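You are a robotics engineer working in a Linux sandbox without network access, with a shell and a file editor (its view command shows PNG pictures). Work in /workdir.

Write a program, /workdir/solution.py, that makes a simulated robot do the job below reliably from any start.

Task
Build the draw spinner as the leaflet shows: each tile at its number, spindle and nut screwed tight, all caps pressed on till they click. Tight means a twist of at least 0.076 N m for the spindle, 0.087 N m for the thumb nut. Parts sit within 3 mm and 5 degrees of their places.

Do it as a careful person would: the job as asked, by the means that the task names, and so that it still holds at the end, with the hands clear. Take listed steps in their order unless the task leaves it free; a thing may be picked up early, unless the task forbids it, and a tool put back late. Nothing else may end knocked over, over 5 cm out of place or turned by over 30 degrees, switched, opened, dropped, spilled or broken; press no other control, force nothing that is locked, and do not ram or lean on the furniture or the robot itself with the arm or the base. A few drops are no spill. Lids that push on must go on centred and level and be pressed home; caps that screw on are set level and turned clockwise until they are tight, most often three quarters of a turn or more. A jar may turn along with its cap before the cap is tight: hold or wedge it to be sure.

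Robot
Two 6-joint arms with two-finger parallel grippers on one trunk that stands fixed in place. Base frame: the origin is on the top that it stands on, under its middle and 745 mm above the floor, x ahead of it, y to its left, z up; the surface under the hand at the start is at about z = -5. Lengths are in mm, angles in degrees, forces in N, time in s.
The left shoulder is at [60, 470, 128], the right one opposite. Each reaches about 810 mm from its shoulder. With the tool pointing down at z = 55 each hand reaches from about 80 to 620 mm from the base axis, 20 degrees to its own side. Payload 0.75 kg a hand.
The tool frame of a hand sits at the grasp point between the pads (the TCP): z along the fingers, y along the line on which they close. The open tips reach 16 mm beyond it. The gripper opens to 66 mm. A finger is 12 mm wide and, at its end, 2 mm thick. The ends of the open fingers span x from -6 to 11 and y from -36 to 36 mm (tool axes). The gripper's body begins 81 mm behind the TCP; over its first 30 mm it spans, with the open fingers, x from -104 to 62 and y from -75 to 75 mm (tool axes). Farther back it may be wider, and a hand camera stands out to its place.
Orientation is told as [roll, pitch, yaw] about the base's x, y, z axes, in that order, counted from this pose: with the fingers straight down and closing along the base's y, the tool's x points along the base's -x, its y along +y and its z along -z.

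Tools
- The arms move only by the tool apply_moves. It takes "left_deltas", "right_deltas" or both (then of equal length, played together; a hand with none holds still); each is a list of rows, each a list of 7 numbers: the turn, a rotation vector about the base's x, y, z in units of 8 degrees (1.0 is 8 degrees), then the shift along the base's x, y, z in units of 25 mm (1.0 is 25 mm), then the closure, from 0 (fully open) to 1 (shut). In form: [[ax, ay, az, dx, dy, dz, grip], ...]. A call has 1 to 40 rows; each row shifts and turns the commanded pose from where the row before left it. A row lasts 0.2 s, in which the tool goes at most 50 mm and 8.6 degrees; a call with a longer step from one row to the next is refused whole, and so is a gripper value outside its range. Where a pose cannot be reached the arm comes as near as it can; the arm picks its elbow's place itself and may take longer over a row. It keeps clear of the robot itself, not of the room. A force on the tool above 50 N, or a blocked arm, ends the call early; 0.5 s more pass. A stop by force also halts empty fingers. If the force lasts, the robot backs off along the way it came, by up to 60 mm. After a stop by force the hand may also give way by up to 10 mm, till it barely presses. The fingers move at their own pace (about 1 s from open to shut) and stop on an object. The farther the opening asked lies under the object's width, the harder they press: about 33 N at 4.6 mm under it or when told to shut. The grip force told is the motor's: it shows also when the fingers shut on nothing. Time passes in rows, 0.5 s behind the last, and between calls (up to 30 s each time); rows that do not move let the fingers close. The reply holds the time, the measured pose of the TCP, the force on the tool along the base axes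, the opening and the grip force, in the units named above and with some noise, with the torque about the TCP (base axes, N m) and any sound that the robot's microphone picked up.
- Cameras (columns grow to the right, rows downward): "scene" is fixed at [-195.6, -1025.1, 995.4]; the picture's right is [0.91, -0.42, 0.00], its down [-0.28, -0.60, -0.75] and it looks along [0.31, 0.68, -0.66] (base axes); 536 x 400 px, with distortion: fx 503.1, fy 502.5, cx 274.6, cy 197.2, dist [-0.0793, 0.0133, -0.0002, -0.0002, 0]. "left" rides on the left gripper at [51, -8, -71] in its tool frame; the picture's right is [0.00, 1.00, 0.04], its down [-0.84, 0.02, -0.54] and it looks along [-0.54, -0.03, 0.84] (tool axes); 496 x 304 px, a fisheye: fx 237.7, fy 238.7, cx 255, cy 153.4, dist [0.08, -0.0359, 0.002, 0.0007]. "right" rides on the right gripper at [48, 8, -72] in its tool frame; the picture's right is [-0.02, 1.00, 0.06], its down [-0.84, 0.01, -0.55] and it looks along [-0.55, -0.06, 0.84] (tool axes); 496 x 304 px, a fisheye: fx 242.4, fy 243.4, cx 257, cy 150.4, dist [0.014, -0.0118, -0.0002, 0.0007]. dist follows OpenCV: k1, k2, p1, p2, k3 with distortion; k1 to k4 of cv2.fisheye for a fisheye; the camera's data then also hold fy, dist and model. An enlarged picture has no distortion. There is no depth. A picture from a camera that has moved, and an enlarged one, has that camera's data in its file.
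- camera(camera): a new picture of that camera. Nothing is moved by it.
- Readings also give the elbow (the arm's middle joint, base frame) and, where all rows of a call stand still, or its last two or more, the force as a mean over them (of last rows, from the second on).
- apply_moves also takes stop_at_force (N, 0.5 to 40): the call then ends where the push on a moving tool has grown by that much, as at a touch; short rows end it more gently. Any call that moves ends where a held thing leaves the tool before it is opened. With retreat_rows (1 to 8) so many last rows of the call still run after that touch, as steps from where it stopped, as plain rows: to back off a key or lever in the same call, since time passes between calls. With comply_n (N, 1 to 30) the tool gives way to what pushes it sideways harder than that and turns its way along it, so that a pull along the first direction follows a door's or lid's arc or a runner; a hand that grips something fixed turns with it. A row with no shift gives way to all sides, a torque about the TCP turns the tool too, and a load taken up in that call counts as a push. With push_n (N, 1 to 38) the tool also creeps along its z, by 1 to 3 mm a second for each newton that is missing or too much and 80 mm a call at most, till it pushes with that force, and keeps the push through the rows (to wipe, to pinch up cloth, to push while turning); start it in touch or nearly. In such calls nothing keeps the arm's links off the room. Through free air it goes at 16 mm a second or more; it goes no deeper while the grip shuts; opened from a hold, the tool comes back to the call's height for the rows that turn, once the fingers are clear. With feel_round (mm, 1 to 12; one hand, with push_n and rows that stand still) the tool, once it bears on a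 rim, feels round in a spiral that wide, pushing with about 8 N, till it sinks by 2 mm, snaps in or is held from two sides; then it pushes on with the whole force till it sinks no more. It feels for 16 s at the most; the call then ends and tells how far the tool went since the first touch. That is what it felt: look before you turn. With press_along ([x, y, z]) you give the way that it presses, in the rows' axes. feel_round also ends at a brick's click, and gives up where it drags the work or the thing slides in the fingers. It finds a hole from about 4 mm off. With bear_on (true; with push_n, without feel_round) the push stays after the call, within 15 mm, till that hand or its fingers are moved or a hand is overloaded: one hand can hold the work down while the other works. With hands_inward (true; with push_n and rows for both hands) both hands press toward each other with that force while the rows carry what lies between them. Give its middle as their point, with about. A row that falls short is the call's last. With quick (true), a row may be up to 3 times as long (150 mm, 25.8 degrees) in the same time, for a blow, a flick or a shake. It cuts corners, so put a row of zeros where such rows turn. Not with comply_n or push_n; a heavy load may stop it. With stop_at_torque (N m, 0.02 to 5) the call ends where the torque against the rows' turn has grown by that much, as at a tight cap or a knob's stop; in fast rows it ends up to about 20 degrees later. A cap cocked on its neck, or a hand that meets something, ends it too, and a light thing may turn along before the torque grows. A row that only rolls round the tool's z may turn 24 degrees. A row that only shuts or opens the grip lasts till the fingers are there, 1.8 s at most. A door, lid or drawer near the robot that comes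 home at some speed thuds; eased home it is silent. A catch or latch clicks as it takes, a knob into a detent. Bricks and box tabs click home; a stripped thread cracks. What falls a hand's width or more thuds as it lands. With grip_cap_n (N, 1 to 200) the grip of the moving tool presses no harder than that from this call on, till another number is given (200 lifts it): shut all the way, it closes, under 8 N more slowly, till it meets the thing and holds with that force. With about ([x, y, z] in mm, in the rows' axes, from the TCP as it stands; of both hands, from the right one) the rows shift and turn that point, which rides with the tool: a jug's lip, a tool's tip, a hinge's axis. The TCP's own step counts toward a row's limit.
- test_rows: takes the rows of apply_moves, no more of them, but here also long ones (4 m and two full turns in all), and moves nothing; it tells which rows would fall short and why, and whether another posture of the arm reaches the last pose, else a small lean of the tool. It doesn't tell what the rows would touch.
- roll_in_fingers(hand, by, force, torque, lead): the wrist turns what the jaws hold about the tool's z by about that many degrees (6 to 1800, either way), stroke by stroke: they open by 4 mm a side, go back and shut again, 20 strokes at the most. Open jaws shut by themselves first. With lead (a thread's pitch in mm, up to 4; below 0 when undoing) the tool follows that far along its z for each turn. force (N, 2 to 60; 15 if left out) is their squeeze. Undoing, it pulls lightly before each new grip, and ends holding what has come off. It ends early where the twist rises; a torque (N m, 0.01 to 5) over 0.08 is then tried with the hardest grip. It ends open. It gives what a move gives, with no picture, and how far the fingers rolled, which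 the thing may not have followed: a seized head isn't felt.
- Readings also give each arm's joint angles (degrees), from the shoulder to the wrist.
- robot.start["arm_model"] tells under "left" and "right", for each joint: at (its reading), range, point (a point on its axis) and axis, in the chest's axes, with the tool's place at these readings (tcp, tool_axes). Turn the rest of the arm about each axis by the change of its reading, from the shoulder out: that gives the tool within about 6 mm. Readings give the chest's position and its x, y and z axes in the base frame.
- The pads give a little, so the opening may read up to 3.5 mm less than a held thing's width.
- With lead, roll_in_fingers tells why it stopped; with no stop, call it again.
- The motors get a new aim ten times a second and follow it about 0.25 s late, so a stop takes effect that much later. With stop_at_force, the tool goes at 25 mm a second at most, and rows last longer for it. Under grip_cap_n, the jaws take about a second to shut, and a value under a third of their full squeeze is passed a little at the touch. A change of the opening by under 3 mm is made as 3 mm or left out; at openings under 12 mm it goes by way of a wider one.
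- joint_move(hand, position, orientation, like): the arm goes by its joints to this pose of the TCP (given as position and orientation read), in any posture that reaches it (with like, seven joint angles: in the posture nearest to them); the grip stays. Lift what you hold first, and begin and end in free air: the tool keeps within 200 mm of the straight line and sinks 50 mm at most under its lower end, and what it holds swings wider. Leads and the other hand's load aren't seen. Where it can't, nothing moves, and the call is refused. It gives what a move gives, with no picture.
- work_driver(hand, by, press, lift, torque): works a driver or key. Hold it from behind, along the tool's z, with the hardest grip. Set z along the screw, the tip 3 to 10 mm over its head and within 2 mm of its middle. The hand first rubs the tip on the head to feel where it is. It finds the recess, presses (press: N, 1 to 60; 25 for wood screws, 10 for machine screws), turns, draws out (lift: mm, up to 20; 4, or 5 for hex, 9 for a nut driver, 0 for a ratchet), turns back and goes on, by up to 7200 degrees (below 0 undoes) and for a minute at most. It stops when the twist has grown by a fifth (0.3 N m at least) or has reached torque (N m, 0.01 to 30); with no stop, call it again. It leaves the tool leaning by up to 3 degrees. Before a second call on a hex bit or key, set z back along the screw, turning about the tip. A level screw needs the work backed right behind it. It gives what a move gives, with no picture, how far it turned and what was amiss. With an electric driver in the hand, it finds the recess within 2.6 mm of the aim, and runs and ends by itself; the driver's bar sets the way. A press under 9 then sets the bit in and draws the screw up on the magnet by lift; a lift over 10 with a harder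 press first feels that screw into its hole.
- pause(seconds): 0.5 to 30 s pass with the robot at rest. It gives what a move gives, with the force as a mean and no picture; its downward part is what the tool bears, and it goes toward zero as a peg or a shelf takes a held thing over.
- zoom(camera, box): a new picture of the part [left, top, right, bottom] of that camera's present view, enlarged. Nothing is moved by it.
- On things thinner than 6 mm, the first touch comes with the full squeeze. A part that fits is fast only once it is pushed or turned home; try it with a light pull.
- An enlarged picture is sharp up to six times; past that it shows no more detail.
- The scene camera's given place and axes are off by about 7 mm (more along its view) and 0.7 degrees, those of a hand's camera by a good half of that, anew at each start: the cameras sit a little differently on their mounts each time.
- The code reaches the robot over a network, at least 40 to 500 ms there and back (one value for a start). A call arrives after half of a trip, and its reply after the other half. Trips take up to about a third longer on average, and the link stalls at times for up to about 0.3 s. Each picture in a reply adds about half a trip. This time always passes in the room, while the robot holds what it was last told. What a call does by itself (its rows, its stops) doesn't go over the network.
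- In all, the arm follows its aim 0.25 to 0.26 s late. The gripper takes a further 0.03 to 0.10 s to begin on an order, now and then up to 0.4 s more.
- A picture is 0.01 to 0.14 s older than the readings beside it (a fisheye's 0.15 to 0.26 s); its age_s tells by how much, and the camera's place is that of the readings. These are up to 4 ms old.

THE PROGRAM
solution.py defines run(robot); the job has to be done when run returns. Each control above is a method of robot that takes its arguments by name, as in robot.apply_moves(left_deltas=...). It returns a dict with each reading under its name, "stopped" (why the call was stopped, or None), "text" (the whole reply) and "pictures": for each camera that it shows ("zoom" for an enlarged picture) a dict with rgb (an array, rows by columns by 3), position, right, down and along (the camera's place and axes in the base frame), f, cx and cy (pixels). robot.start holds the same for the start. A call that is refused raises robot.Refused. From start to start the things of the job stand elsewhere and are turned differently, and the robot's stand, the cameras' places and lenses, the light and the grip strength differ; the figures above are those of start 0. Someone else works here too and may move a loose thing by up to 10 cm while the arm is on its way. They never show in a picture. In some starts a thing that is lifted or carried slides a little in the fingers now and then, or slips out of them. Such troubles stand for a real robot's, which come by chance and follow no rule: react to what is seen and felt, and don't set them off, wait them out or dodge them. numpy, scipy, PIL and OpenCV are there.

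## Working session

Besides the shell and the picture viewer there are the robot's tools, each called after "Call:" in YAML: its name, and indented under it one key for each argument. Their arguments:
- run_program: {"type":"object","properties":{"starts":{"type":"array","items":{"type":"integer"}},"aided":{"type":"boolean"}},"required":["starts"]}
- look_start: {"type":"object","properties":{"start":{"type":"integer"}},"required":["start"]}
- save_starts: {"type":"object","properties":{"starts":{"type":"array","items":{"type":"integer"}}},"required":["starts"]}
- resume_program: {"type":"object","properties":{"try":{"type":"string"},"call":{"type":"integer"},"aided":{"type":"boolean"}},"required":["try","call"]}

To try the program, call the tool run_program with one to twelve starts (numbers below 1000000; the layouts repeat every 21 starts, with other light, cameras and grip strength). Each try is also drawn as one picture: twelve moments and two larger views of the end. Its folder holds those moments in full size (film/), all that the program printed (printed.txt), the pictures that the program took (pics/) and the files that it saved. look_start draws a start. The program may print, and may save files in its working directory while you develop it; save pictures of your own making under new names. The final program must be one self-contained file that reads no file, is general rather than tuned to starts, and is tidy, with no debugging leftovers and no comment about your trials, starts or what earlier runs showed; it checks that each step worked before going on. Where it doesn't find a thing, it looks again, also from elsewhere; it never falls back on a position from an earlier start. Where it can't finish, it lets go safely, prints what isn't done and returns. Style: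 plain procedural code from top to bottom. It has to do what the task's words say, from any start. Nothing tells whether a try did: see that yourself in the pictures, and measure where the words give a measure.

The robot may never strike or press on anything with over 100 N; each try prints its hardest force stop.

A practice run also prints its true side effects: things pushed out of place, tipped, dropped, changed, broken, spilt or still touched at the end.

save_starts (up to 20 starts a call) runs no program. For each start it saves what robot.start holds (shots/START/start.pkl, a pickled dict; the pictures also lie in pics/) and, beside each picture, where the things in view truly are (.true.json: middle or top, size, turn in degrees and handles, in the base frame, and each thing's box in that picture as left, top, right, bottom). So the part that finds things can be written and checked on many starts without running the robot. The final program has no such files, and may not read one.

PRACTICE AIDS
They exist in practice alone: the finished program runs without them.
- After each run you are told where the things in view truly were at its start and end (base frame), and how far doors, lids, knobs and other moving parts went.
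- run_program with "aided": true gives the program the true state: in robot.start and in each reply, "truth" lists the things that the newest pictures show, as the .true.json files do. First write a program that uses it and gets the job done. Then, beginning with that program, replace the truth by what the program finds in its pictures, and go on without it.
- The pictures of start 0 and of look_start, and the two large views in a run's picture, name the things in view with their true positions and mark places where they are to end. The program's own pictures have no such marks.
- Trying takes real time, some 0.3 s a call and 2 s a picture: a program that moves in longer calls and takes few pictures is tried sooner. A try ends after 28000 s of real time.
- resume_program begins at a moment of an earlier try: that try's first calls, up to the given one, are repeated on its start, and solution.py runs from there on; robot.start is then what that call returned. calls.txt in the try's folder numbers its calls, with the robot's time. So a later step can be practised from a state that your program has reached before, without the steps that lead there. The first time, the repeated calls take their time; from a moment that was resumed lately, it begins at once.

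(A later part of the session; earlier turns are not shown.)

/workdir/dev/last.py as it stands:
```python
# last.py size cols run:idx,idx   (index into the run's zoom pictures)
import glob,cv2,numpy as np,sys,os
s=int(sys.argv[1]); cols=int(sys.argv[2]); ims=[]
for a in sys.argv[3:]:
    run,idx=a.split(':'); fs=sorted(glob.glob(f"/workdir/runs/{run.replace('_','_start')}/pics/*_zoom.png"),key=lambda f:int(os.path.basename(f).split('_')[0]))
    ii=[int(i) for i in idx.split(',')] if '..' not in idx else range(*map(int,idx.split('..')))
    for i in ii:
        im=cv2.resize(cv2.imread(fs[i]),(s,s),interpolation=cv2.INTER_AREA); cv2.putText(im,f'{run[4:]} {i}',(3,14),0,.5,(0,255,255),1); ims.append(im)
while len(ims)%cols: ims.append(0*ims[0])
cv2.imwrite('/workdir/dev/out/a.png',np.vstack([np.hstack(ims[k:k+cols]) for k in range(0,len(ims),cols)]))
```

View /workdir/runs/052_start800021/film.png

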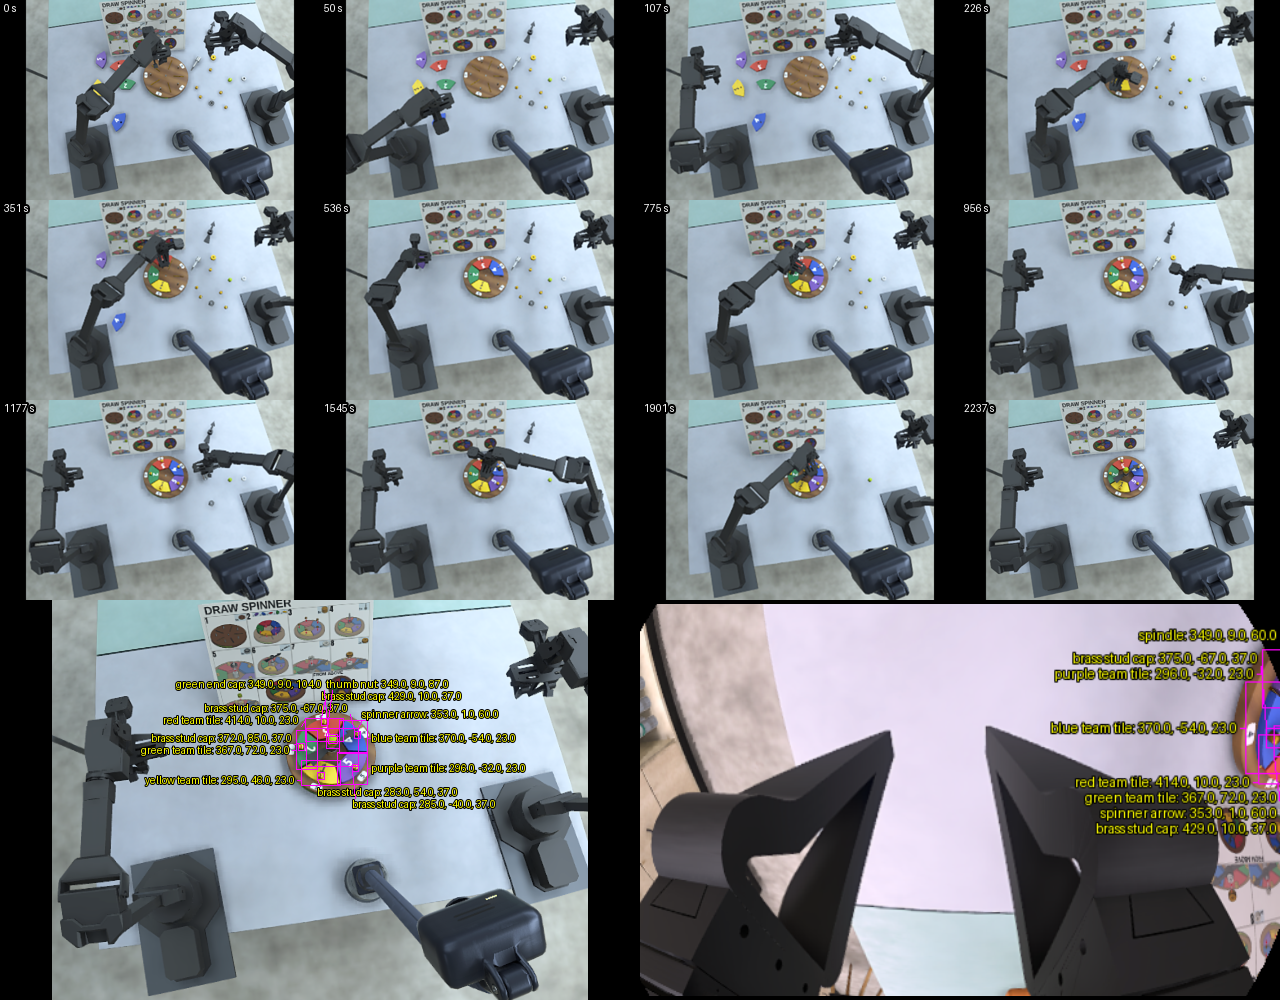

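View /workdir/dev/out/a1.png

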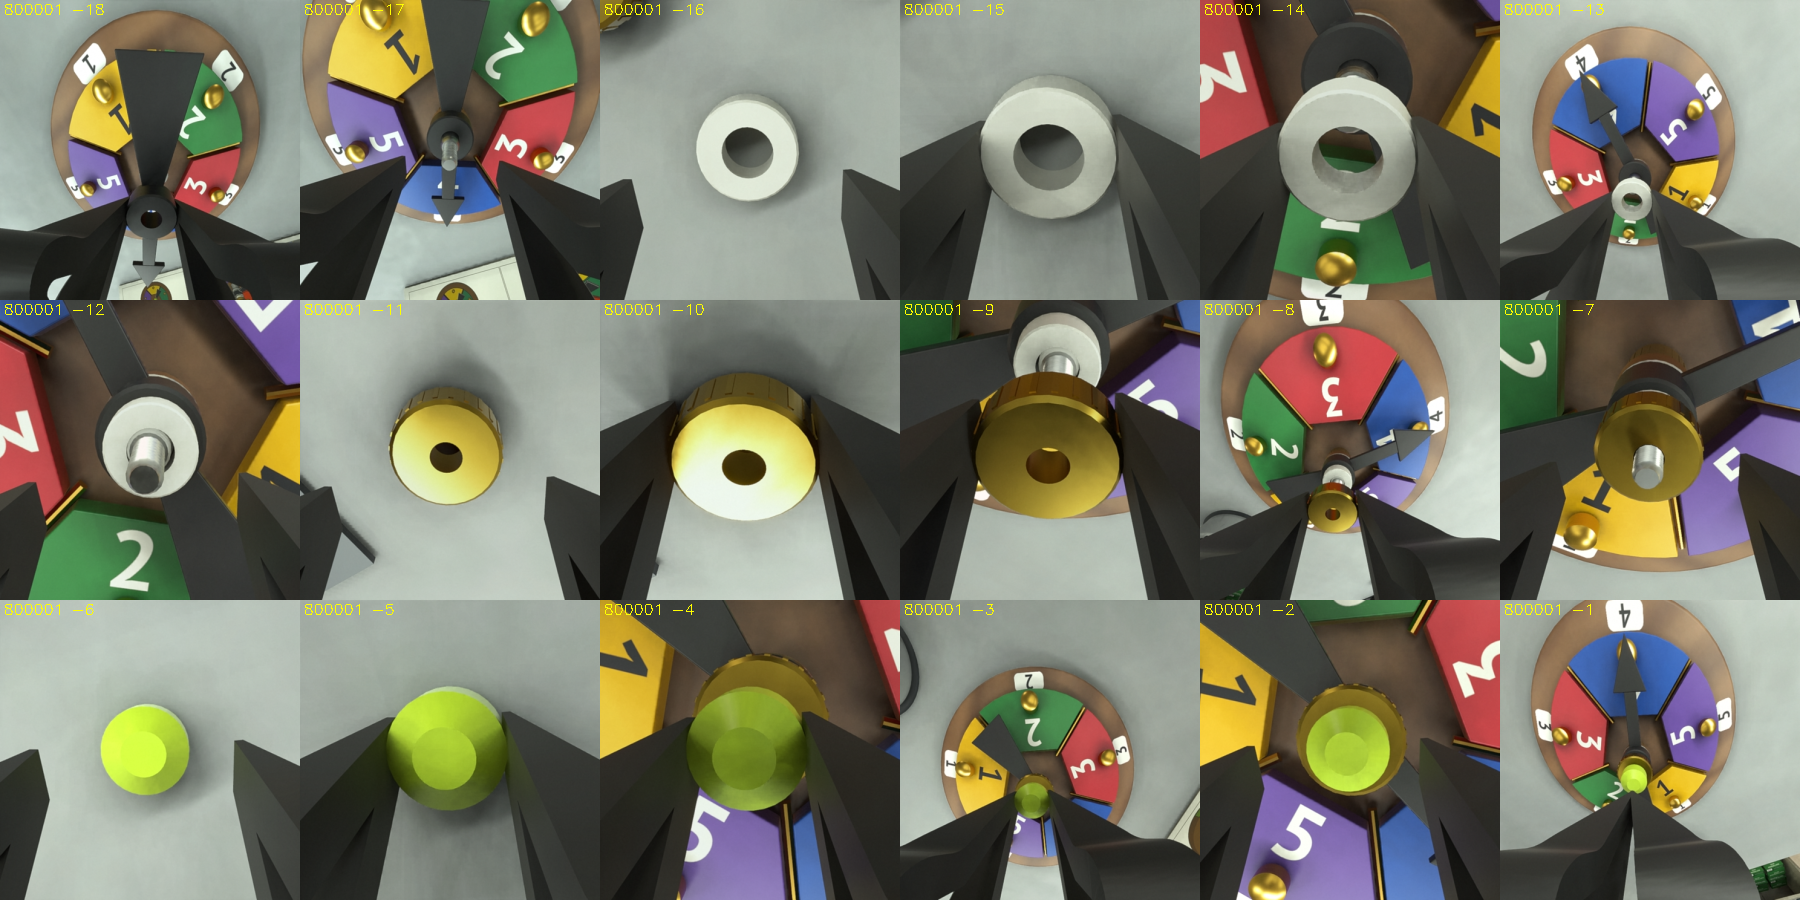

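View /workdir/dev/out/a2.png

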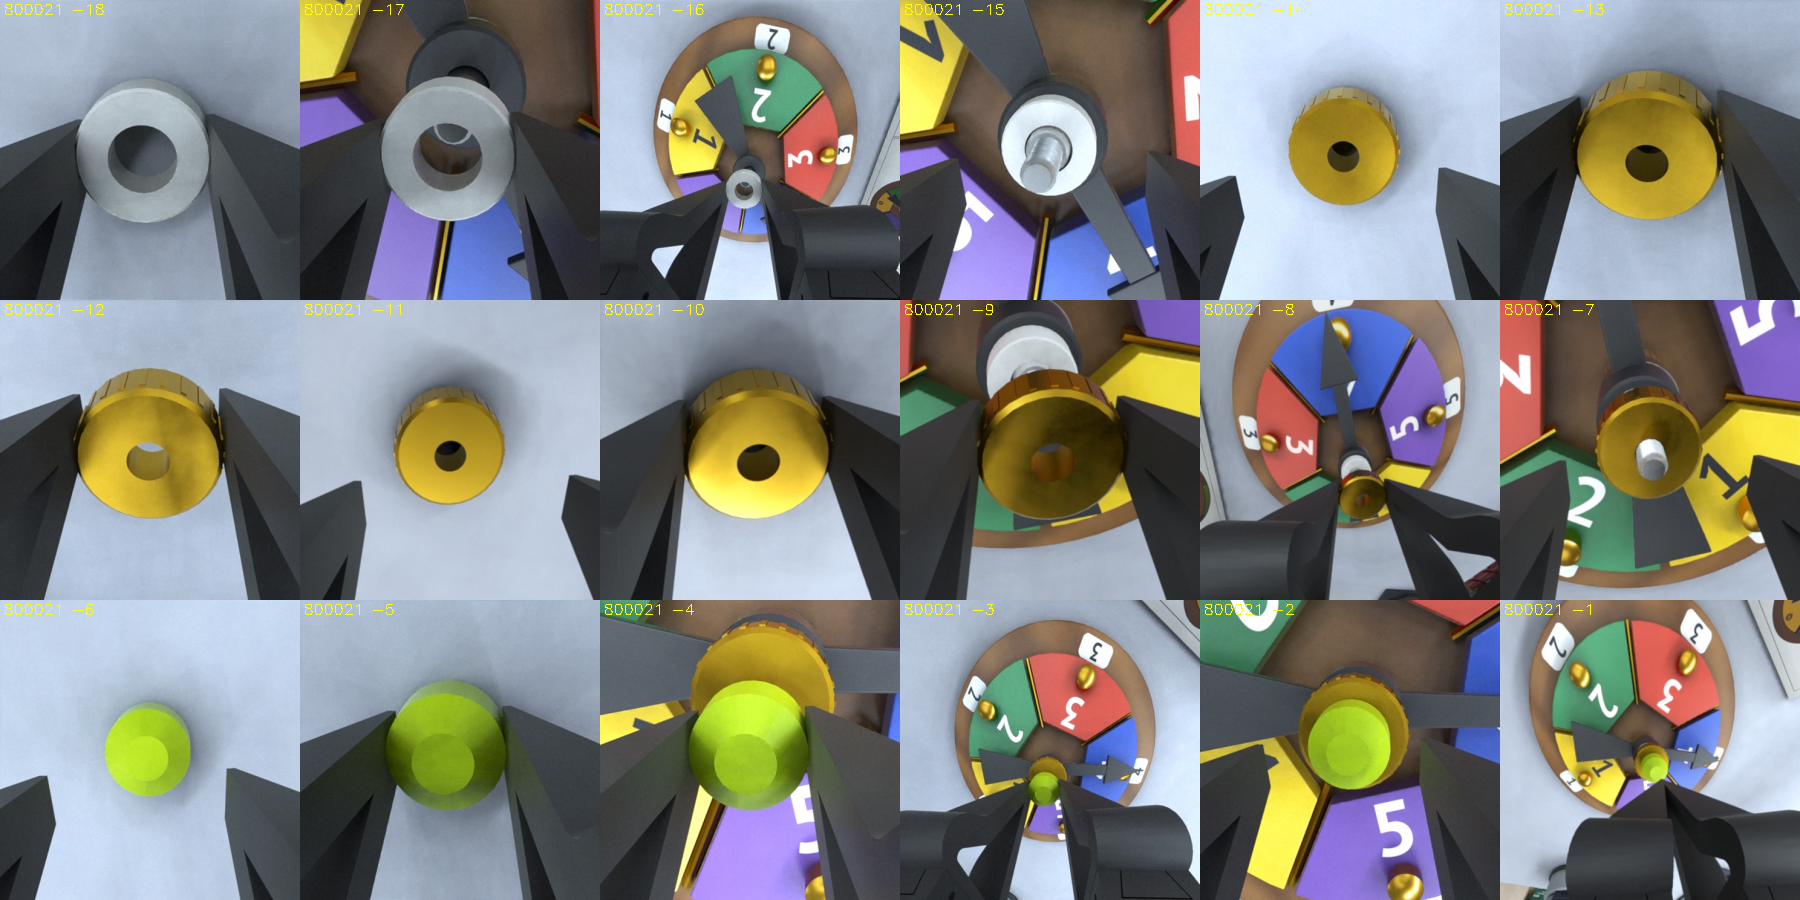

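View /workdir/dev/out/a3.png

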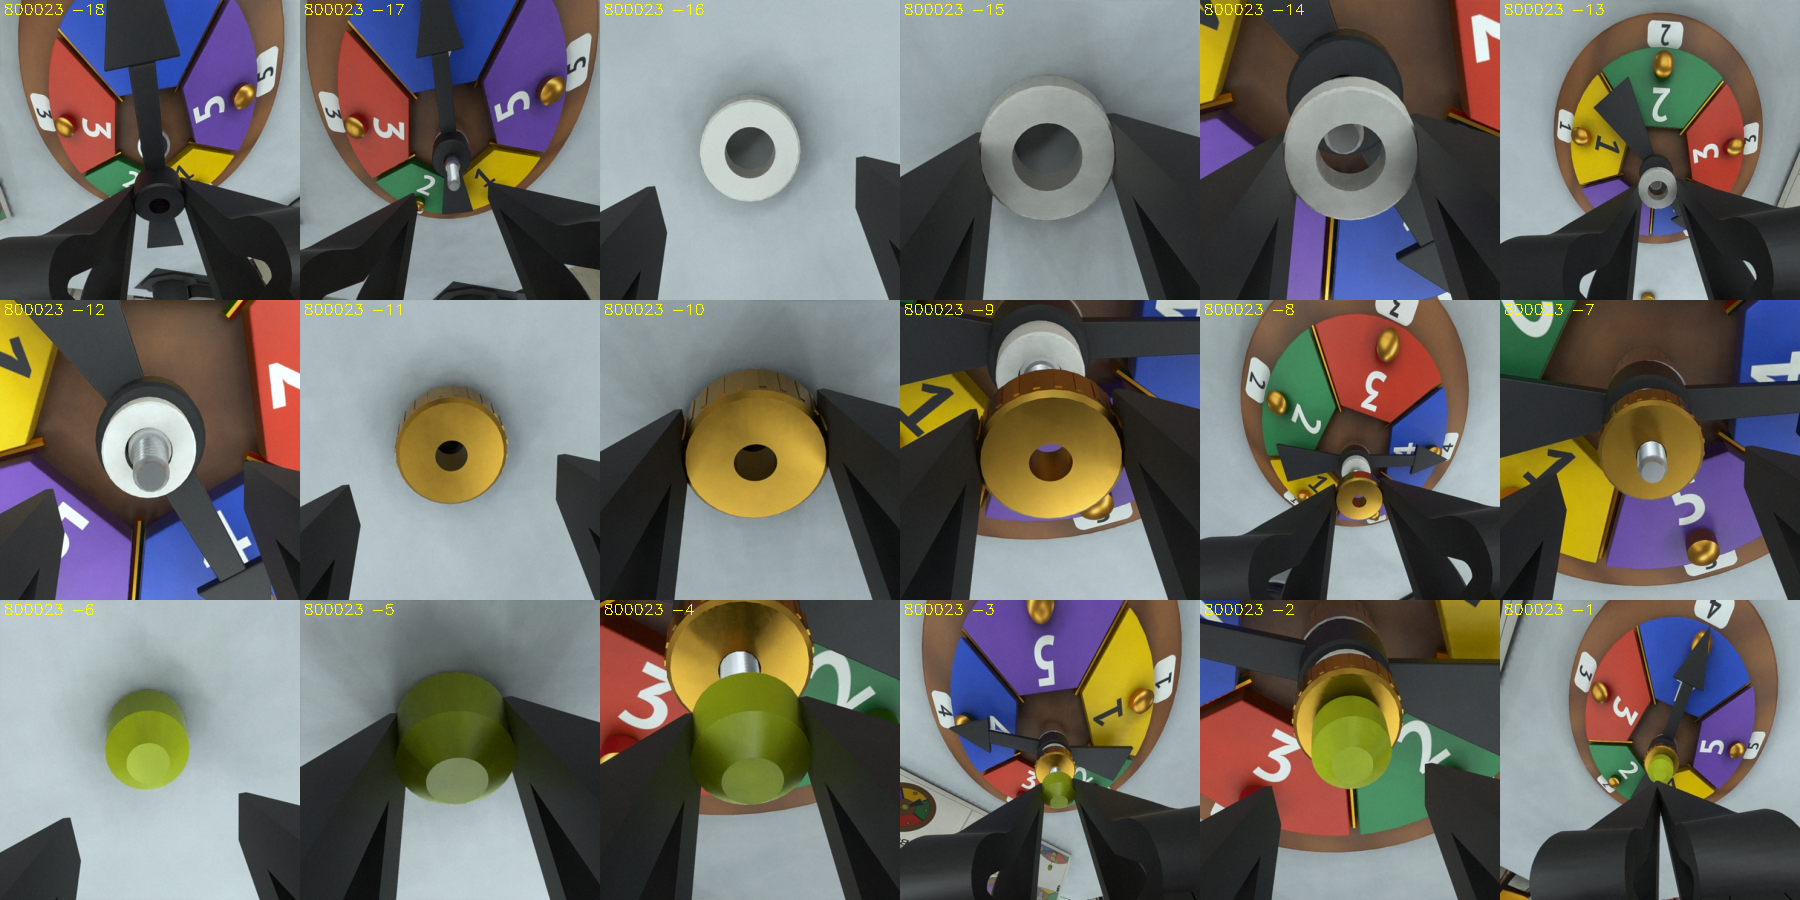

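```bash
cd /workdir && head -5 runs/052_start800021/calls.txt; for r in runs/05[12]_start*; do echo "$(basename $r) clicks $(grep -ci click $r/calls.txt) thud $(grep -ci thud $r/calls.txt) crack $(grep -ci crack $r/calls.txt) left $(grep -ci 'left the tool' $r/calls.txt) refused $(grep -ci refus $r/calls.txt)"; done; grep -n "def " solution.py | sed -n 1,200p
```

```text
1 1.3 s apply_moves
2 4.5 s apply_moves
3 5.7 s joint_move
4 8.0 s apply_moves
5 8.5 s zoom
051_start800000 clicks 0 thud 0 crack 0 left 0 refused 0
051_start800001 clicks 0 thud 0 crack 0 left 0 refused 0
051_start800002 clicks 0 thud 0 crack 0 left 0 refused 0
051_start800003 clicks 0 thud 0 crack 0 left 0 refused 0
051_start800004 clicks 0 thud 0 crack 0 left 0 refused 0
051_start800005 clicks 0 thud 0 crack 0 left 0 refused 0
051_start800006 clicks 0 thud 0 crack 0 left 0 refused 0
051_start800007 clicks 0 thud 0 crack 0 left 0 refused 0
051_start800008 clicks 0 thud 0 crack 0 left 0 refused 0
051_start800009 clicks 0 thud 0 crack 0 left 0 refused 0
051_start800010 clicks 0 thud 0 crack 0 left 0 refused 0
051_start800011 clicks 0 thud 0 crack 0 left 0 refused 0
052_start800012 clicks 0 thud 0 crack 0 left 0 refused 0
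052_start800013 clicks 0 thud 0 crack 0 left 0 refused 0
052_start800014 clicks 0 thud 0 crack 0 left 0 refused 0
052_start800015 clicks 0 thud 0 crack 0 left 0 refused 0
052_start800016 clicks 0 thud 0 crack 0 left 0 refused 0
052_start800017 clicks 0 thud 0 crack 0 left 0 refused 0
052_start800018 clicks 0 thud 0 crack 0 left 0 refused 0
052_start800019 clicks 0 thud 0 crack 0 left 0 refused 0
052_start800020 clicks 0 thud 0 crack 0 left 0 refused 0
052_start800021 clicks 0 thud 0 crack 0 left 0 refused 0
052_start800022 clicks 0 thud 0 crack 0 left 0 refused 0
052_start800023 clicks 0 thud 0 crack 0 left 0 refused 0
44:def rot(axis, angle):
51:def pose(rotation=np.eye(3), position=(0, 0, 0)):
57:def shift(x=0.0, y=0.0, z=0.0):
61:def yawed(angle):
65:def nudge(x):
70:def inverse(frame):
74:def apply(frame, points):
78:def turn_between(start, end):
86:def heading(vector):
90:def levelled(frame, z):
95:def forward(hand, q):
104:def shoulder_and_elbow(out, up):
111:def backward(hand, tool):
121:def read_pose(hand):
126:def joints(hand):
130:def tool_pose(hand, q=None):
136:def joints_for(hand, tool):
141:def camera_pose(picture):
146:def set_up(robot):
162:def joint_path(start, end, count):
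164:    def polar(q):
175:def sag(q):
181:def rows_through(hand, aims):
187:def take_readings(reply):
193:def set_aim(robot, hand):
204:def drive(robot, hand, aims, **stop):
219:def move(robot, hand, tool, step=35.0):
235:def levers(hand, q):
241:def softness(hand):
246:def load_on(hand):
253:def pressure(hand):
258:def settle(robot, hand, tool, tolerance=0.5):
278:def go_on(robot, hand, tool):
287:def lower(robot, hand, tool, force):
302:def glide(robot, hand, aim, step, **stop):
308:def roll_to(robot, hand, angle, step, **stop):
313:def bear_down(robot, hand, q, force):
319:def set_fingers(robot, hand, opening):
339:def make_view(hand, picture):
350:def locate_view(view):
365:def look(robot, hand, slope, half):
371:    def box(x):
375:    def misfit(x):
388:def look_at(robot, hand, point, radius):
395:def project(view, points, camera=None):
401:def sample(image, pixels, outside=np.nan):
407:def masked(view, image):
413:def pixels_and_normals(view, camera, points, tangents):
420:def find_edges(image, pixels, normals, reach):
440:def fit_outline(views, outline, camera_at, x, spread, reaches):
461:        def misfit(x):
470:def segment(start, end, count):
477:def circle(radius, z, count=48):
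483:def box(xs, ys, zs):
487:def joined(pieces):
491:def lathe(*profile):
495:def prism(half_outline, height):
500:def silhouette(view, camera, solids, spacing):
522:def from_above(view, image, frame, xs, ys):
528:def balanced(view):
550:def place_frame(number):
555:def label_edges():
566:def rim_edges(eye):
577:def fit_base(view, guess, reaches, spread=(2, 2, 4, 12, 12, 8), with_labels=True):
589:def digit_image(number):
596:def read_digit(view, frame, height):
606:def spot_base(views, height):
622:def find_base(view, height):
640:def upright_tool(x, y, z, yaw=0.0):
644:def finger_edges(view, _):
652:def calibrate_camera(robot, hand):
667:def calibrate_arms(sightings):
672:    def adopt(x):
678:    def misfit(x):
689:def sight_base(robot, hand, base):
715:def find_leaflet(views):
766:def standing(kind):
771:def surface_of(kind):
783:def size_of(kind):
787:def middle_of(kind, frame):
791:def turned(frame, point, angle):
796:def part_edges(view, camera, kind):
803:def disc(radius):
807:def covered(view, frame, solids, margin):
816:def square_grid(half, step):
821:def detail(view):
828:def search_part(view, kind, poses, offsets, slack, mask=None):
853:def fit_part(view, kind, guess, axes, spread, reaches=(5, 3, 2)):
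859:    def moved(x):
869:def follow(view, kind, frame, slack, swing=0, mask=None):
878:def blobs(view, mask, height):
887:def ring_spots(view, grey, height, radii, shades):
899:def resting_at(kind, spot, angle):
904:def examine(view, kind, spot, mask):
921:def find_parts(view, kinds):
931:    def consider(kind, spot, mask=None):
936:    def consider_blobs(mask, likely):
961:def shows(view, point):
970:def gap_between(points, others):
975:def points_on(part):
979:def missing_kinds():
985:def is_new(part):
991:def note_parts(views, least):
1025:def hand_solids(hand, opening):
1036:def column(x, y, radius, heights):
1040:def obstacles(without=None):
1055:def joint_cost(hand, tool):
1064:def crowding(hand, tool, opening, points, load=()):
1079:def pose_cost(hand, tool, opening, points, rise):
1086:def grasp_pose(kind, frame, turn, lean):
1093:def opening_for(kind):
1097:def rise_over(kind):
1102:def best_grasp(hand, kind, frames, turns, lean, points, rise):
1109:def plan_carry(kind, source, targets, rise, points, leans):
1125:def free_places(kind, points, near):
1150:def stood_up(kind, place):
1155:def plan_relay(part, points, onward, stand_up=False):
1169:def plan_slide(part, points):
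1189:def plan_next(part, target, rise):
1193:    def direct(place):
1200:        def onward(place):
1205:        def onward(place):
1219:def raised(hand, tool, height, radius=598):
1227:def travel(robot, hand, tool, part=None):
1233:    def lowest(frame):
1258:def park(robot, hand):
1265:def make_room(robot, hand):
1276:def look_around(robot, hand):
1280:def survey(robot):
1308:def overlooks(hand, point, distance, asides=(0,), part=None):
1320:def lookouts(near):
1333:def search(robot, found):
1347:def forget(part):
1353:def look_at_part(robot, hand, kind, frame, margin):
1357:def look_at_base(robot, hand, hiding):
1366:def adopt_base(base):
1375:def search_base(robot, hand, part):
1390:def holds(part):
1394:def check_hold(robot, part):
1413:def take(robot, part, plan):
1445:def let_go(robot, part, rise):
1453:def set_down(robot, part, place, rests_as):
1468:def slide(robot, part, plan):
1484:def come_over(robot, hand, local, part=None):
1517:def put_on(robot, part, target):
1525:    def rests_on(base, tolerance):
1551:def clicked(part):
1555:def plan_press(top):
1569:def touch(robot, hand, tool):
1579:def press(robot, part):
1602:def stroke_start(hand, part):
1609:def grip_anew(robot, hand, part):
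1622:def twist(robot, hand, friction):
1633:def screw(robot, hand, part):
1667:def check_seat(robot, hand, part):
1690:def fetch(robot, kind, number):
1692:    def loose():
1718:def mount(robot, step):
1741:def clear_hands(robot):
1757:def attempt(robot, action, *arguments):
1769:def run(robot):
```

```bash
cd /workdir && python3 dev/last.py 300 6 052_800021:-31..-13 && cp dev/out/a.png dev/out/a1.png && python3 dev/last.py 260 7 052_800016:-21..0 && cp dev/out/a.png dev/out/a2.png; ls runs/052_start800019/pics | sort -n | awk '{printf "%s ", $0}' | cut -c1-3000; echo; awk '$0 ~ /10[0-9][0-9]\./' runs/052_start800019/calls.txt | head -40 | cut -c1-160
```

```text
000_left.json 000_left.png 000_right.json 000_right.png 000_scene.json 000_scene.png 006_zoom.json 006_zoom.png 008_zoom.json 008_zoom.png 010_zoom.json 010_zoom.png 016_zoom.json 016_zoom.png 018_zoom.json 018_zoom.png 021_zoom.json 021_zoom.png 023_zoom.json 023_zoom.png 024_zoom.json 024_zoom.png 026_zoom.json 026_zoom.png 027_zoom.json 027_zoom.png 030_zoom.json 030_zoom.png 031_zoom.json 031_zoom.png 033_zoom.json 033_zoom.png 034_zoom.json 034_zoom.png 036_zoom.json 036_zoom.png 037_zoom.json 037_zoom.png 040_zoom.json 040_zoom.png 041_zoom.json 041_zoom.png 043_zoom.json 043_zoom.png 044_zoom.json 044_zoom.png 047_zoom.json 047_zoom.png 049_zoom.json 049_zoom.png 052_zoom.json 052_zoom.png 054_zoom.json 054_zoom.png 057_zoom.json 057_zoom.png 060_zoom.json 060_zoom.png 062_zoom.json 062_zoom.png 066_zoom.json 066_zoom.png 067_zoom.json 067_zoom.png 069_zoom.json 069_zoom.png 070_zoom.json 070_zoom.png 073_zoom.json 073_zoom.png 074_zoom.json 074_zoom.png 076_zoom.json 076_zoom.png 077_zoom.json 077_zoom.png 079_zoom.json 079_zoom.png 080_zoom.json 080_zoom.png 083_zoom.json 083_zoom.png 084_zoom.json 084_zoom.png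 086_zoom.json 086_zoom.png 087_zoom.json 087_zoom.png 090_zoom.json 090_zoom.png 092_zoom.json 092_zoom.png 095_zoom.json 095_zoom.png 097_zoom.json 097_zoom.png 100_zoom.json 100_zoom.png 103_zoom.json 103_zoom.png 105_zoom.json 105_zoom.png 112_zoom.json 112_zoom.png 123_zoom.json 123_zoom.png 130_zoom.json 130_zoom.png 131_zoom.json 131_zoom.png 149_zoom.json 149_zoom.png 153_zoom.json 153_zoom.png 164_zoom.json 164_zoom.png 170_zoom.json 170_zoom.png 171_zoom.json 171_zoom.png 188_zoom.json 188_zoom.png 192_zoom.json 192_zoom.png 202_zoom.json 202_zoom.png 209_zoom.json 209_zoom.png 210_zoom.json 210_zoom.png 227_zoom.json 227_zoom.png 231_zoom.json 231_zoom.png 244_zoom.json 244_zoom.png 249_zoom.json 249_zoom.png 263_zoom.json 263_zoom.png 276_zoom.json 276_zoom.png 283_zoom.json 283_zoom.png 284_zoom.json 284_zoom.png 298_zoom.json 298_zoom.png 303_zoom.json 303_zoom.png 310_zoom.json 310_zoom.png 317_zoom.json 317_zoom.png 318_zoom.json 318_zoom.png 333_zoom.json 333_zoom.png 339_zoom.json 339_zoom.png 349_zoom.json 349_zoom.png 355_zoom.json 355_zoom.png 356_zoom.json 356_zoom.png 368_zoom.json 368_zoom.png 372_zoom.json 372_zoom.png 400_zoom.json 400_zoom.png 408_zoom.json 408_zoom.png 415_zoom.json 415_zoom.png 421_zoom.json 421_zoom.png 436_zoom.json 436_zoom.png 446_zoom.json 446_zoom.png 452_zoom.json 452_zoom.png 453_zoom.json 453_zoom.png 466_zoom.json 466_zoom.png 470_zoom.json 470_zoom.png 487_zoom.json 487_zoom.png 499_zoom.json 499_zoom.png 504_zoom.json 504_zoom.png 520_zoom.json 520_zoom.png 529_zoom.json 529_zoom.png 536_zoom.json 536_zoom.png 537_zoom.json 537_zoom.png 543_zoom.json 543_zoom.png 547_zoom.json 547_zoom.png 548_zoom.json 548_zoom.png 560_zoom.json 560_zoom.png 563_zoom.json 563_zoom.png 568_zoom.json 568_zoom.png 569_zoom.json 569_zoom.png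 580_zoom.json 580_zoom.png 584_zoom.json 584_zoom.png

663 1001.3 s apply_moves
664 1002.7 s apply_moves
665 1005.3 s apply_moves
666 1008.9 s apply_moves
667 1009.7 s joint_move
668 1009.8 s zoom
669 1011.8 s apply_moves
670 1014.2 s apply_moves
671 1016.6 s apply_moves
672 1018.0 s apply_moves
673 1019.4 s apply_moves
674 1020.5 s apply_moves
675 1022.1 s apply_moves
676 1022.2 s zoom
677 1024.3 s apply_moves
678 1025.3 s apply_moves
679 1026.1 s joint_move
680 1027.7 s apply_moves
681 1030.1 s apply_moves
682 1030.9 s joint_move
683 1032.1 s apply_moves
684 1033.7 s apply_moves
685 1033.7 s zoom
686 1033.8 s zoom
687 1038.6 s apply_moves
688 1038.7 s zoom
689 1038.8 s zoom
690 1047.3 s apply_moves
691 1047.3 s zoom
692 1047.5 s zoom
693 1055.0 s apply_moves
694 1055.1 s zoom
695 1055.2 s zoom
696 1061.0 s apply_moves
697 1061.1 s zoom
698 1061.2 s zoom
699 1065.9 s apply_moves
700 1068.1 s apply_moves
701 1068.9 s joint_move
702 1069.0 s zoom
```

```bash
cd /workdir && python3 - <<'E'
import glob,os
fs=sorted(glob.glob('runs/052_start800019/pics/*_zoom.png'),key=lambda f:int(os.path.basename(f).split('_')[0]))
i=[k for k,f in enumerate(fs) if os.path.basename(f).startswith('668_')][0]
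print(i)
os.system(f'python3 dev/last.py 260 7 052_800019:{i}..{i+21} && cp dev/out/a.png dev/out/a3.png')
os.system(f'python3 dev/last.py 260 7 052_800016:-34..-6 && cp dev/out/a.png dev/out/a2.png')
E
sed -n 1385,1781p solution.py
```

```text
    raise Trouble("the base cannot be found")


# ---------------------------------------------------------------- taking and putting

def holds(part):
    return abs(now[part["hand"] + "_width"] + 1.3 - GRIPS[part["kind"]][1]) < 2.8


def check_hold(robot, part):
    """Looks how the part lies in the fingers, where it may have slid."""
    hand, kind = part["hand"], part["kind"]
    if not holds(part):
        raise Trouble(f"the {kind} slipped out")
    view = look_at_part(robot, hand, kind, tool_pose(hand) @ part["held"], 9)
    pads, before = view["tool"] @ shift(*TIPS), view["tool"] @ part["held"]
    spread = np.array([0.5, 3, 0.01 if kind in ROUND else 2, 3, 0.1, 2])
    fits = [fit_part(view, kind, before, pads, spread / 30, (3, 2)),
            fit_part(view, kind, before, pads, spread, (10, 5, 3, 2))]
    most = 45 if kind.endswith("cap") and max(fit[1] for fit in fits) < 0.55 else 15
    tilted = [pads @ pose(rot("y", angle)) @ inverse(pads) @ before
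              for angle in range(-most, most + 1, 3)]
    slides = box(np.arange(-6, 6.1, 0.6), [0], np.arange(-4, 14, 0.6)) @ pads[:3, :3].T
    fits.append(fit_part(view, kind, search_part(view, kind, tilted, slides, 0.5), pads, spread))
    frame = fits[np.argmax([max(fits[0][1], 0.38), fits[1][1] - 0.06, fits[2][1] - 0.12])][0]
    part["held"] = inverse(view["tool"]) @ frame


def take(robot, part, plan):
    """Looks closely at a part, shuts the fingers on it and sees how they hold it."""
    hand, kind = plan["hand"], part["kind"]
    grasp = inverse(part["pose"]) @ plan["take"]
    make_room(robot, hand)
    set_fingers(robot, hand, opening_for(kind))
    travel(robot, hand, shift(z=rise_over(kind)) @ plan["take"])
    set_aim(robot, hand)
    view = look_at_part(robot, hand, kind, part["pose"], 18)
    frame, matched, _ = follow(view, kind, part["pose"], 8, 6)
    if matched < (0.3 if "spindle" in kind else 0.45):
        forget(part)
        raise Trouble(f"the {kind} is no longer where it was")
    part["pose"], tool = frame, frame @ grasp
    move(robot, hand, shift(z=23) @ tool, 15)
    settle(robot, hand, shift(z=18) @ tool, 1.0)
    if lower(robot, hand, tool, 6) > 4:
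        raise Trouble(f"the fingers do not get down beside the {kind}")
    set_fingers(robot, hand, 0)
    part["hand"] = hand
    if not holds(part):
        raise Trouble(f"the fingers missed the {kind}")
    view = look_at_part(robot, hand, kind, frame, 9)
    pads = levelled(view["tool"] @ shift(*TIPS), frame[2, 3])
    frame = shift(*-pads[:3, 1] * apply(inverse(pads) @ frame, GRIPS[kind][0])[1]) @ frame
    poses = [turned(frame, pads[:3, 3], angle) for angle in ([0] if kind in ROUND else (-2, 0, 2))]
    frame = search_part(view, kind, poses, np.outer(np.arange(-5, 5.1, 0.5), pads[:3, 0]), 0.6)
    frame = fit_part(view, kind, frame, pads, [1, 1, 0.01 if kind in ROUND else 3, 3, 0.1, 0.5])[0]
    part["held"] = inverse(view["tool"]) @ frame
    move(robot, hand, shift(z=25) @ tool, 10)


def let_go(robot, part, rise):
    """Opens the fingers and lifts the hand off the part."""
    hand = part.pop("hand")
    tool = tool_pose(hand)
    set_fingers(robot, hand, opening_for(part["kind"]))
    move(robot, hand, shift(z=rise) @ tool, 12)


def set_down(robot, part, place, rests_as):
    """Puts the held part on the table, where it rests as this kind."""
    hand = part["hand"]
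    travel(robot, hand, shift(z=25) @ place @ inverse(part["held"]), part)
    check_hold(robot, part)
    tool = place @ inverse(part["held"])
    move(robot, hand, shift(z=12) @ tool, 15)
    lower(robot, hand, shift(z=-4) @ tool, 2.5)
    frame = tool_pose(hand) @ part["held"]
    if rests_as != part["kind"]:
        frame = frame @ LYING[rests_as]
    part.update(kind=rests_as, pose=levelled(frame, table["z"]), relays=part.get("relays", 0) + 1)
    let_go(robot, part, rise_over(rests_as))


def slide(robot, part, plan):
    """Draws a part along the table under the shut fingertips."""
    hand, tool = plan["hand"], plan["take"]
    make_room(robot, hand)
    set_fingers(robot, hand, 0)
    travel(robot, hand, shift(z=25) @ tool)
    settle(robot, hand, shift(z=8) @ tool, 1.5)
    lower(robot, hand, shift(z=-2) @ tool, 2.5)
    start = tool_pose(hand)
    for step in (shift(z=-2.5 * softness(hand)), shift(*plan["way"])):
        go_on(robot, hand, step @ arms[hand]["goal"])
    part.update(pose=shift(*(tool_pose(hand) - start)[:2, 3]) @ part["pose"],
                relays=part.get("relays", 0) + 1)
    move(robot, hand, shift(z=25) @ tool_pose(hand), 10)


def come_over(robot, hand, local, part=None):
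    """Goes to a pose given in the base's frame. Returns the base's pose as seen from there."""
    for _ in range(2):
        q = joints_for(hand, table["base"] @ local)
        if (q != q.clip(*LIMITS)).any():
            raise Trouble("the place is out of reach")
        travel(robot, hand, table["base"] @ local, part)
        set_aim(robot, hand)
        if part:
            check_hold(robot, part)
        view = look_at_base(robot, hand, [p for p in table["parts"] if "step" in p or p is part])
        base, counts = fit_base(view, table["base"], (7, 4, 2), (0.3, 0.3, 0.7, 2, 2, 1))
        if counts[0, 0] >= 10 and (counts[:, 0] >= [0.6, 0.5] * counts[:, 1]).all():
            adopt_base(base)
            return base
        search_base(robot, hand, part)
    return table["base"]


# ---------------------------------------------------------------- mounting

# Heights of a part's underside over the base: where it is clear of its stud or the spindle, where
# its hole meets that, down to where it is lowered, and where it ends. The spacer is let go just
# over the arrow, so that the fingertips do not turn that.
HEIGHTS = {"tile": (33, 22, 0, 0), "stud cap": (33, 22, 15.3, 14), "spindle": (90, 9, 7, 0),
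           "bearing": (96, 88, 24, 24), "arrow": (96, 88, 34, 34), "spacer": (96, 88, 57, 54),
           "thumb nut": (96, 88, 72.5, 66), "end cap": (96, 88, 80, 78.5)}
HARDEST_PUSH = 44
PITCH = 1.25
STROKE = 160    # the roll to either side when screwing
TIGHT = 0.12    # the least twist, in N m beyond the joint's friction, that counts as tight


def put_on(robot, part, target):
    """Lowers the held part over its stud or the spindle until it rests at the target."""
    hand, kind = part["hand"], part["kind"]
    clear, entry, rest, _ = HEIGHTS[kind]
    seat = inverse(table["base"]) @ target
    if kind in SCREWED:
        seat = seat @ yawed(joints_for(hand, target @ inverse(part["held"]))[5] + STROKE)

    def rests_on(base, tolerance):
        off = (tool_pose(hand) @ part["held"] - base @ seat)[:3, 3]
        return -4.5 < off[2] < tolerance and np.hypot(*off[:2]) < 3.5

    for count, aside in enumerate([(0, 0)] * 3 + [(1, 0), (-0.5, 0.9), (-0.5, -0.9)]):
        if count == 2:
            search_base(robot, hand, part)
        base = come_over(robot, hand, shift(z=clear - rest) @ seat @ inverse(part["held"]), part)
        if kind in SCREWED and (abs(part["held"][0, 2]) > 0.07 or abs(part["held"][0, 3]) > 3):
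            raise Trouble(f"the {kind} sits askew in the fingers")
        tool = shift(*aside) @ base @ seat @ inverse(part["held"])
        over = shift(z=entry - rest + 3.5) @ tool
        move(robot, hand, shift(z=5) @ over, 15)
        settle(robot, hand, over)
        if lower(robot, hand, shift(z=max(entry - rest - 5, -1)) @ tool, 2.3) < 3:
            any(lower(robot, hand, shift(z=-1.5) @ tool, force) < 3.5 for force in (3.5, 4.5, 5.5))
        tolerance = min(entry - rest - 0.5, 3.5) + 0.2 * count
        if not rests_on(base, tolerance):
            check_hold(robot, part)
        if rests_on(base, tolerance):
            part["pose"] = table["base"] @ seat
            return
        move(robot, hand, shift(z=7) @ over, 8)
    raise Trouble(f"the {kind} does not go on")


def clicked(part):
    return any("snap" in sound or "click" in sound for sound in sounds[part["sounds"]:])


def plan_press(top):
    """The hand and pose to press on a point with shut fingers, leaning only as the reach needs."""
    options, points = [], obstacles()
    for hand, lean, roll in itertools.product(HANDS, range(0, 31, 3), (90, -90)):
        way = rot("z", heading(top - arms[hand]["shoulder"]))
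        spot = top + way[:, 0] * min(lean / 6, 1.4)
        tool = pose(way @ rot("y", -lean) @ rot("z", roll) @ DOWN, spot) @ shift(*-TIPS)
        cost = (pose_cost(hand, shift(z=10) @ tool, 0, points, 10) + lean ** 2 / 2
                + joint_cost(hand, shift(z=-35) @ tool)
                + np.linalg.norm(tool_pose(hand)[:3, 3] - top) / 20)
        options.append((cost, hand, tool))
    return min(options, key=lambda option: option[0])[1:]


def touch(robot, hand, tool):
    """Sets the fingertips down at a pose, anew if they land off it."""
    for _ in range(4):
        move(robot, hand, shift(z=10) @ tool, 15)
        settle(robot, hand, shift(z=5) @ tool)
        lower(robot, hand, shift(z=-2) @ tool, 2.5)
        if np.hypot(*(tool_pose(hand) - tool)[:2, 3]) < 1.3:
            return


def press(robot, part):
    """Presses a cap that sits on its stud with the shut fingertips, ever harder, till it clicks."""
    hand, tool = plan_press(apply(part["pose"], (0, 0, size_of(part["kind"])[2])))
    local = inverse(table["base"]) @ tool
    outward = rot("z", heading(tool[:3, 3] - arms[hand]["shoulder"]))[:, 0]
    make_room(robot, hand)
    for farther in (0.4, 1.2, -0.4, 0.4):
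        set_fingers(robot, hand, 0)
        tool = shift(*farther * outward) @ come_over(robot, hand, shift(z=20) @ local) @ local
        touch(robot, hand, tool)
        q, force = joints(hand), 12
        for _ in range(9):
            bear_down(robot, hand, q, force)
            if clicked(part) or (tool - tool_pose(hand))[2, 3] > 5:
                break
            force += np.clip(HARDEST_PUSH - np.linalg.norm(now[hand + "_force"]), -3, 6)
        bear_down(robot, hand, q, 0)
        move(robot, hand, shift(z=20) @ tool, 10)
        if clicked(part):
            return
    raise Trouble(f"the {part['kind']} does not click")


def stroke_start(hand, part):
    """Joint angles with the roll joint's axis on that of the part, rolled right back."""
    x, y, z = grasp_pose(part["kind"], part["pose"], 0, 0)[:3, 3]
    q = backward(hand, upright_tool(x, y, z + arms[hand]["flange"][2, 3])) - arms[hand]["offsets"]
    return np.r_[q[:5], -STROKE]


def grip_anew(robot, hand, part):
    """Opens, rolls back and shuts again."""
    arm, q = arms[hand], stroke_start(hand, part)
    set_fingers(robot, hand, opening_for(part["kind"]))
    glide(robot, hand, np.r_[(q + arm["drift"])[:5], arm["aim"][5]], 2)
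    roll_to(robot, hand, -STROKE, 23)
    off = (tool_pose(hand) - tool_pose(hand, q))[:3, 3]
    if np.hypot(*off[:2]) > 2 or abs(off[2]) > 1.5:
        settle(robot, hand, tool_pose(hand, q), 0.7)
        drive(robot, hand, [joints(hand) + arm["drift"]])
    set_fingers(robot, hand, 0)


def twist(robot, hand, friction):
    """Turns on in small steps. Returns how far the twist rose over the joint's friction."""
    most = 0
    for _ in range(12):
        roll_to(robot, hand, arms[hand]["aim"][5] + 1.5, 8)
        most = max(most, now[hand + "_torque"][2] - friction)
        if most > 1.6 * TIGHT:
            break
    return most


def screw(robot, hand, part):
    """Turns a part down its thread, stroke by stroke and slowly toward the end, until it is tight.

    The earlier on its way down it stops turning, the more often it has to withstand the twist."""
    kind, frictions, withstood = part["kind"], [], 0
    clear, _, rest, end = HEIGHTS[kind] + table["base"][2, 3]
    if "hand" not in part:
        set_fingers(robot, hand, opening_for(kind))
        local = inverse(table["base"]) @ tool_pose(hand, stroke_start(hand, part))
        base = come_over(robot, hand, shift(z=clear - rest) @ local)
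        move(robot, hand, base @ shift(z=5) @ local, 12)
        part["hand"] = hand
        grip_anew(robot, hand, part)
    else:
        go_on(robot, hand, shift(z=-2 * softness(hand)) @ arms[hand]["goal"])
    for _ in range(18):
        if not holds(part):
            raise Trouble(f"the fingers lost the {kind}")
        start, step = joints(hand)[5], 10 if part["pose"][2, 3] > end + 0.8 else 4
        free = roll_to(robot, hand, min(start + 36 * step, STROKE), step, stop_at_torque=TIGHT)
        part["pose"][2, 3] = max(part["pose"][2, 3] - PITCH * (joints(hand)[5] - start) / 360, end)
        if free:
            frictions.append(now[hand + "_torque"][2])
        else:
            set_fingers(robot, hand, opening_for(kind))
            set_aim(robot, hand)
        grip_anew(robot, hand, part)
        if not free and twist(robot, hand, np.median(frictions or [0.15])) > TIGHT:
            withstood += 1
            if withstood > (part["pose"][2, 3] - end) / 2:
                return
    raise Trouble(f"the {kind} does not get tight")


def check_seat(robot, hand, part):
    """Looks whether a part sits at its place, if need be from all round, finding the base anew."""
    kind = part["kind"]
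    tools = overlooks(hand, middle_of(kind, part["pose"]), 70 + size_of(kind)[2])
    for local in [None, *(inverse(table["base"]) @ tool for tool in tools)]:
        if local is not None:
            come_over(robot, hand, local)
            set_fingers(robot, hand, FULL_OPENING)
        view = look_at_part(robot, hand, kind, part["pose"], 20)
        frame, matched, visible = follow(view, kind, part["pose"], 2.1)
        if matched > 0.35 and visible > 0.4 and abs(frame - part["pose"])[:3, 3].max() < 3:
            return
    forget(part)
    raise Trouble(f"the {kind} is not at its place")


# ---------------------------------------------------------------- the job

STACK = ("spindle", "bearing", "arrow", "spacer", "thumb nut", "end cap")
STEPS = [*itertools.product(("tile", "stud cap"), NUMBERS), *((kind, "") for kind in STACK)]
ARROW_POINTS_AT = 4


def fetch(robot, kind, number):
    """Gets a part into a hand that reaches its place. Returns the part and its pose there."""
    def loose():
        return [part for part in table["parts"] if standing(part["kind"]) == kind
                and "step" not in part and part.get("number", number) == number]

    if not loose():
        search(robot, loose)
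    if not loose():
        raise Trouble(f"the {kind} cannot be found")
    clear, _, rest, _ = HEIGHTS[kind]
    seat = table["base"] @ (place_frame(number) @ shift(STUD_CIRCLE) if number else np.eye(4))
    target = seat @ shift(z=rest) @ place_frame(ARROW_POINTS_AT if kind == "arrow" else 1)
    part = min(loose(), key=lambda part: plan_carry(
        part["kind"], part["pose"], [target], clear - rest, obstacles(without=part), LEANS)["cost"])
    for _ in range(5):
        plan = plan_next(part, target, clear - rest)
        table["tried"].append(plan["take"])
        if "way" in plan:
            slide(robot, part, plan)
            continue
        take(robot, part, plan)
        if "rests_as" not in plan:
            return part, plan["target"]
        set_down(robot, part, plan["target"], plan["rests_as"])
    raise Trouble(f"the {kind} cannot be handed on")


def mount(robot, step):
    """Does one step of the leaflet, or what is left of it."""
    kind = step[0]
    clear, _, _, end = HEIGHTS[kind]
    part = next((part for part in table["parts"] if part.get("step") == step), None)
    if part is None:
        part, target = fetch(robot, *step)
        part["sounds"] = len(sounds)
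        put_on(robot, part, target)
        part.update(step=step, put_by=part["hand"])
    hand = part["put_by"]
    make_room(robot, hand)
    if kind in SCREWED:
        screw(robot, hand, part)
    if not kind.endswith("cap"):
        part["pose"][2, 3] = table["base"][2, 3] + end
    if "hand" in part:
        let_go(robot, part, max(clear - end, 30))
    check_seat(robot, hand, part)
    if kind.endswith("cap"):
        press(robot, part)


def clear_hands(robot):
    """Lifts both hands off the work and puts back a loose part that one of them holds."""
    for hand in HANDS:
        part = next((part for part in table["parts"] if part.get("hand") == hand), None)
        carrying = part is not None and "step" not in part and holds(part)
        if part and not carrying:
            if "step" not in part:
                forget(part)
            del part["hand"]
            set_fingers(robot, hand, max(opening_for(part["kind"]), now[hand + "_width"] + 10))
        move(robot, hand, raised(hand, tool_pose(hand), 130), 15)
        set_aim(robot, hand)
        if carrying:
            set_down(robot, part, part["pose"], part["kind"])


def attempt(robot, action, *arguments):
    """Runs an action. If it goes wrong, tells why, frees the hands and returns False."""
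    try:
        action(robot, *arguments)
        return True
    except (Trouble, robot.Refused) as reason:
        print(f"{now['time']:.0f} s: {reason}")
        if action is not clear_hands:
            any(attempt(robot, clear_hands) for _ in range(3))
        return False


def run(robot):
    set_up(robot)
    left = list(STEPS)
    if any(attempt(robot, survey) for _ in range(2)):
        while left and any(attempt(robot, mount, left[0]) for _ in range(6)):
            left.pop(0)
            table["tried"].clear()
        for hand in HANDS:
            attempt(robot, park, hand)
    if left:
        print("Not done:", ", ".join(f"{kind} {number}".strip() for kind, number in left))
    else:
        print("The spinner is built.")Traceback (most recent call last):
  File "<stdin>", line 3, in <module>
IndexError: list index out of range
```

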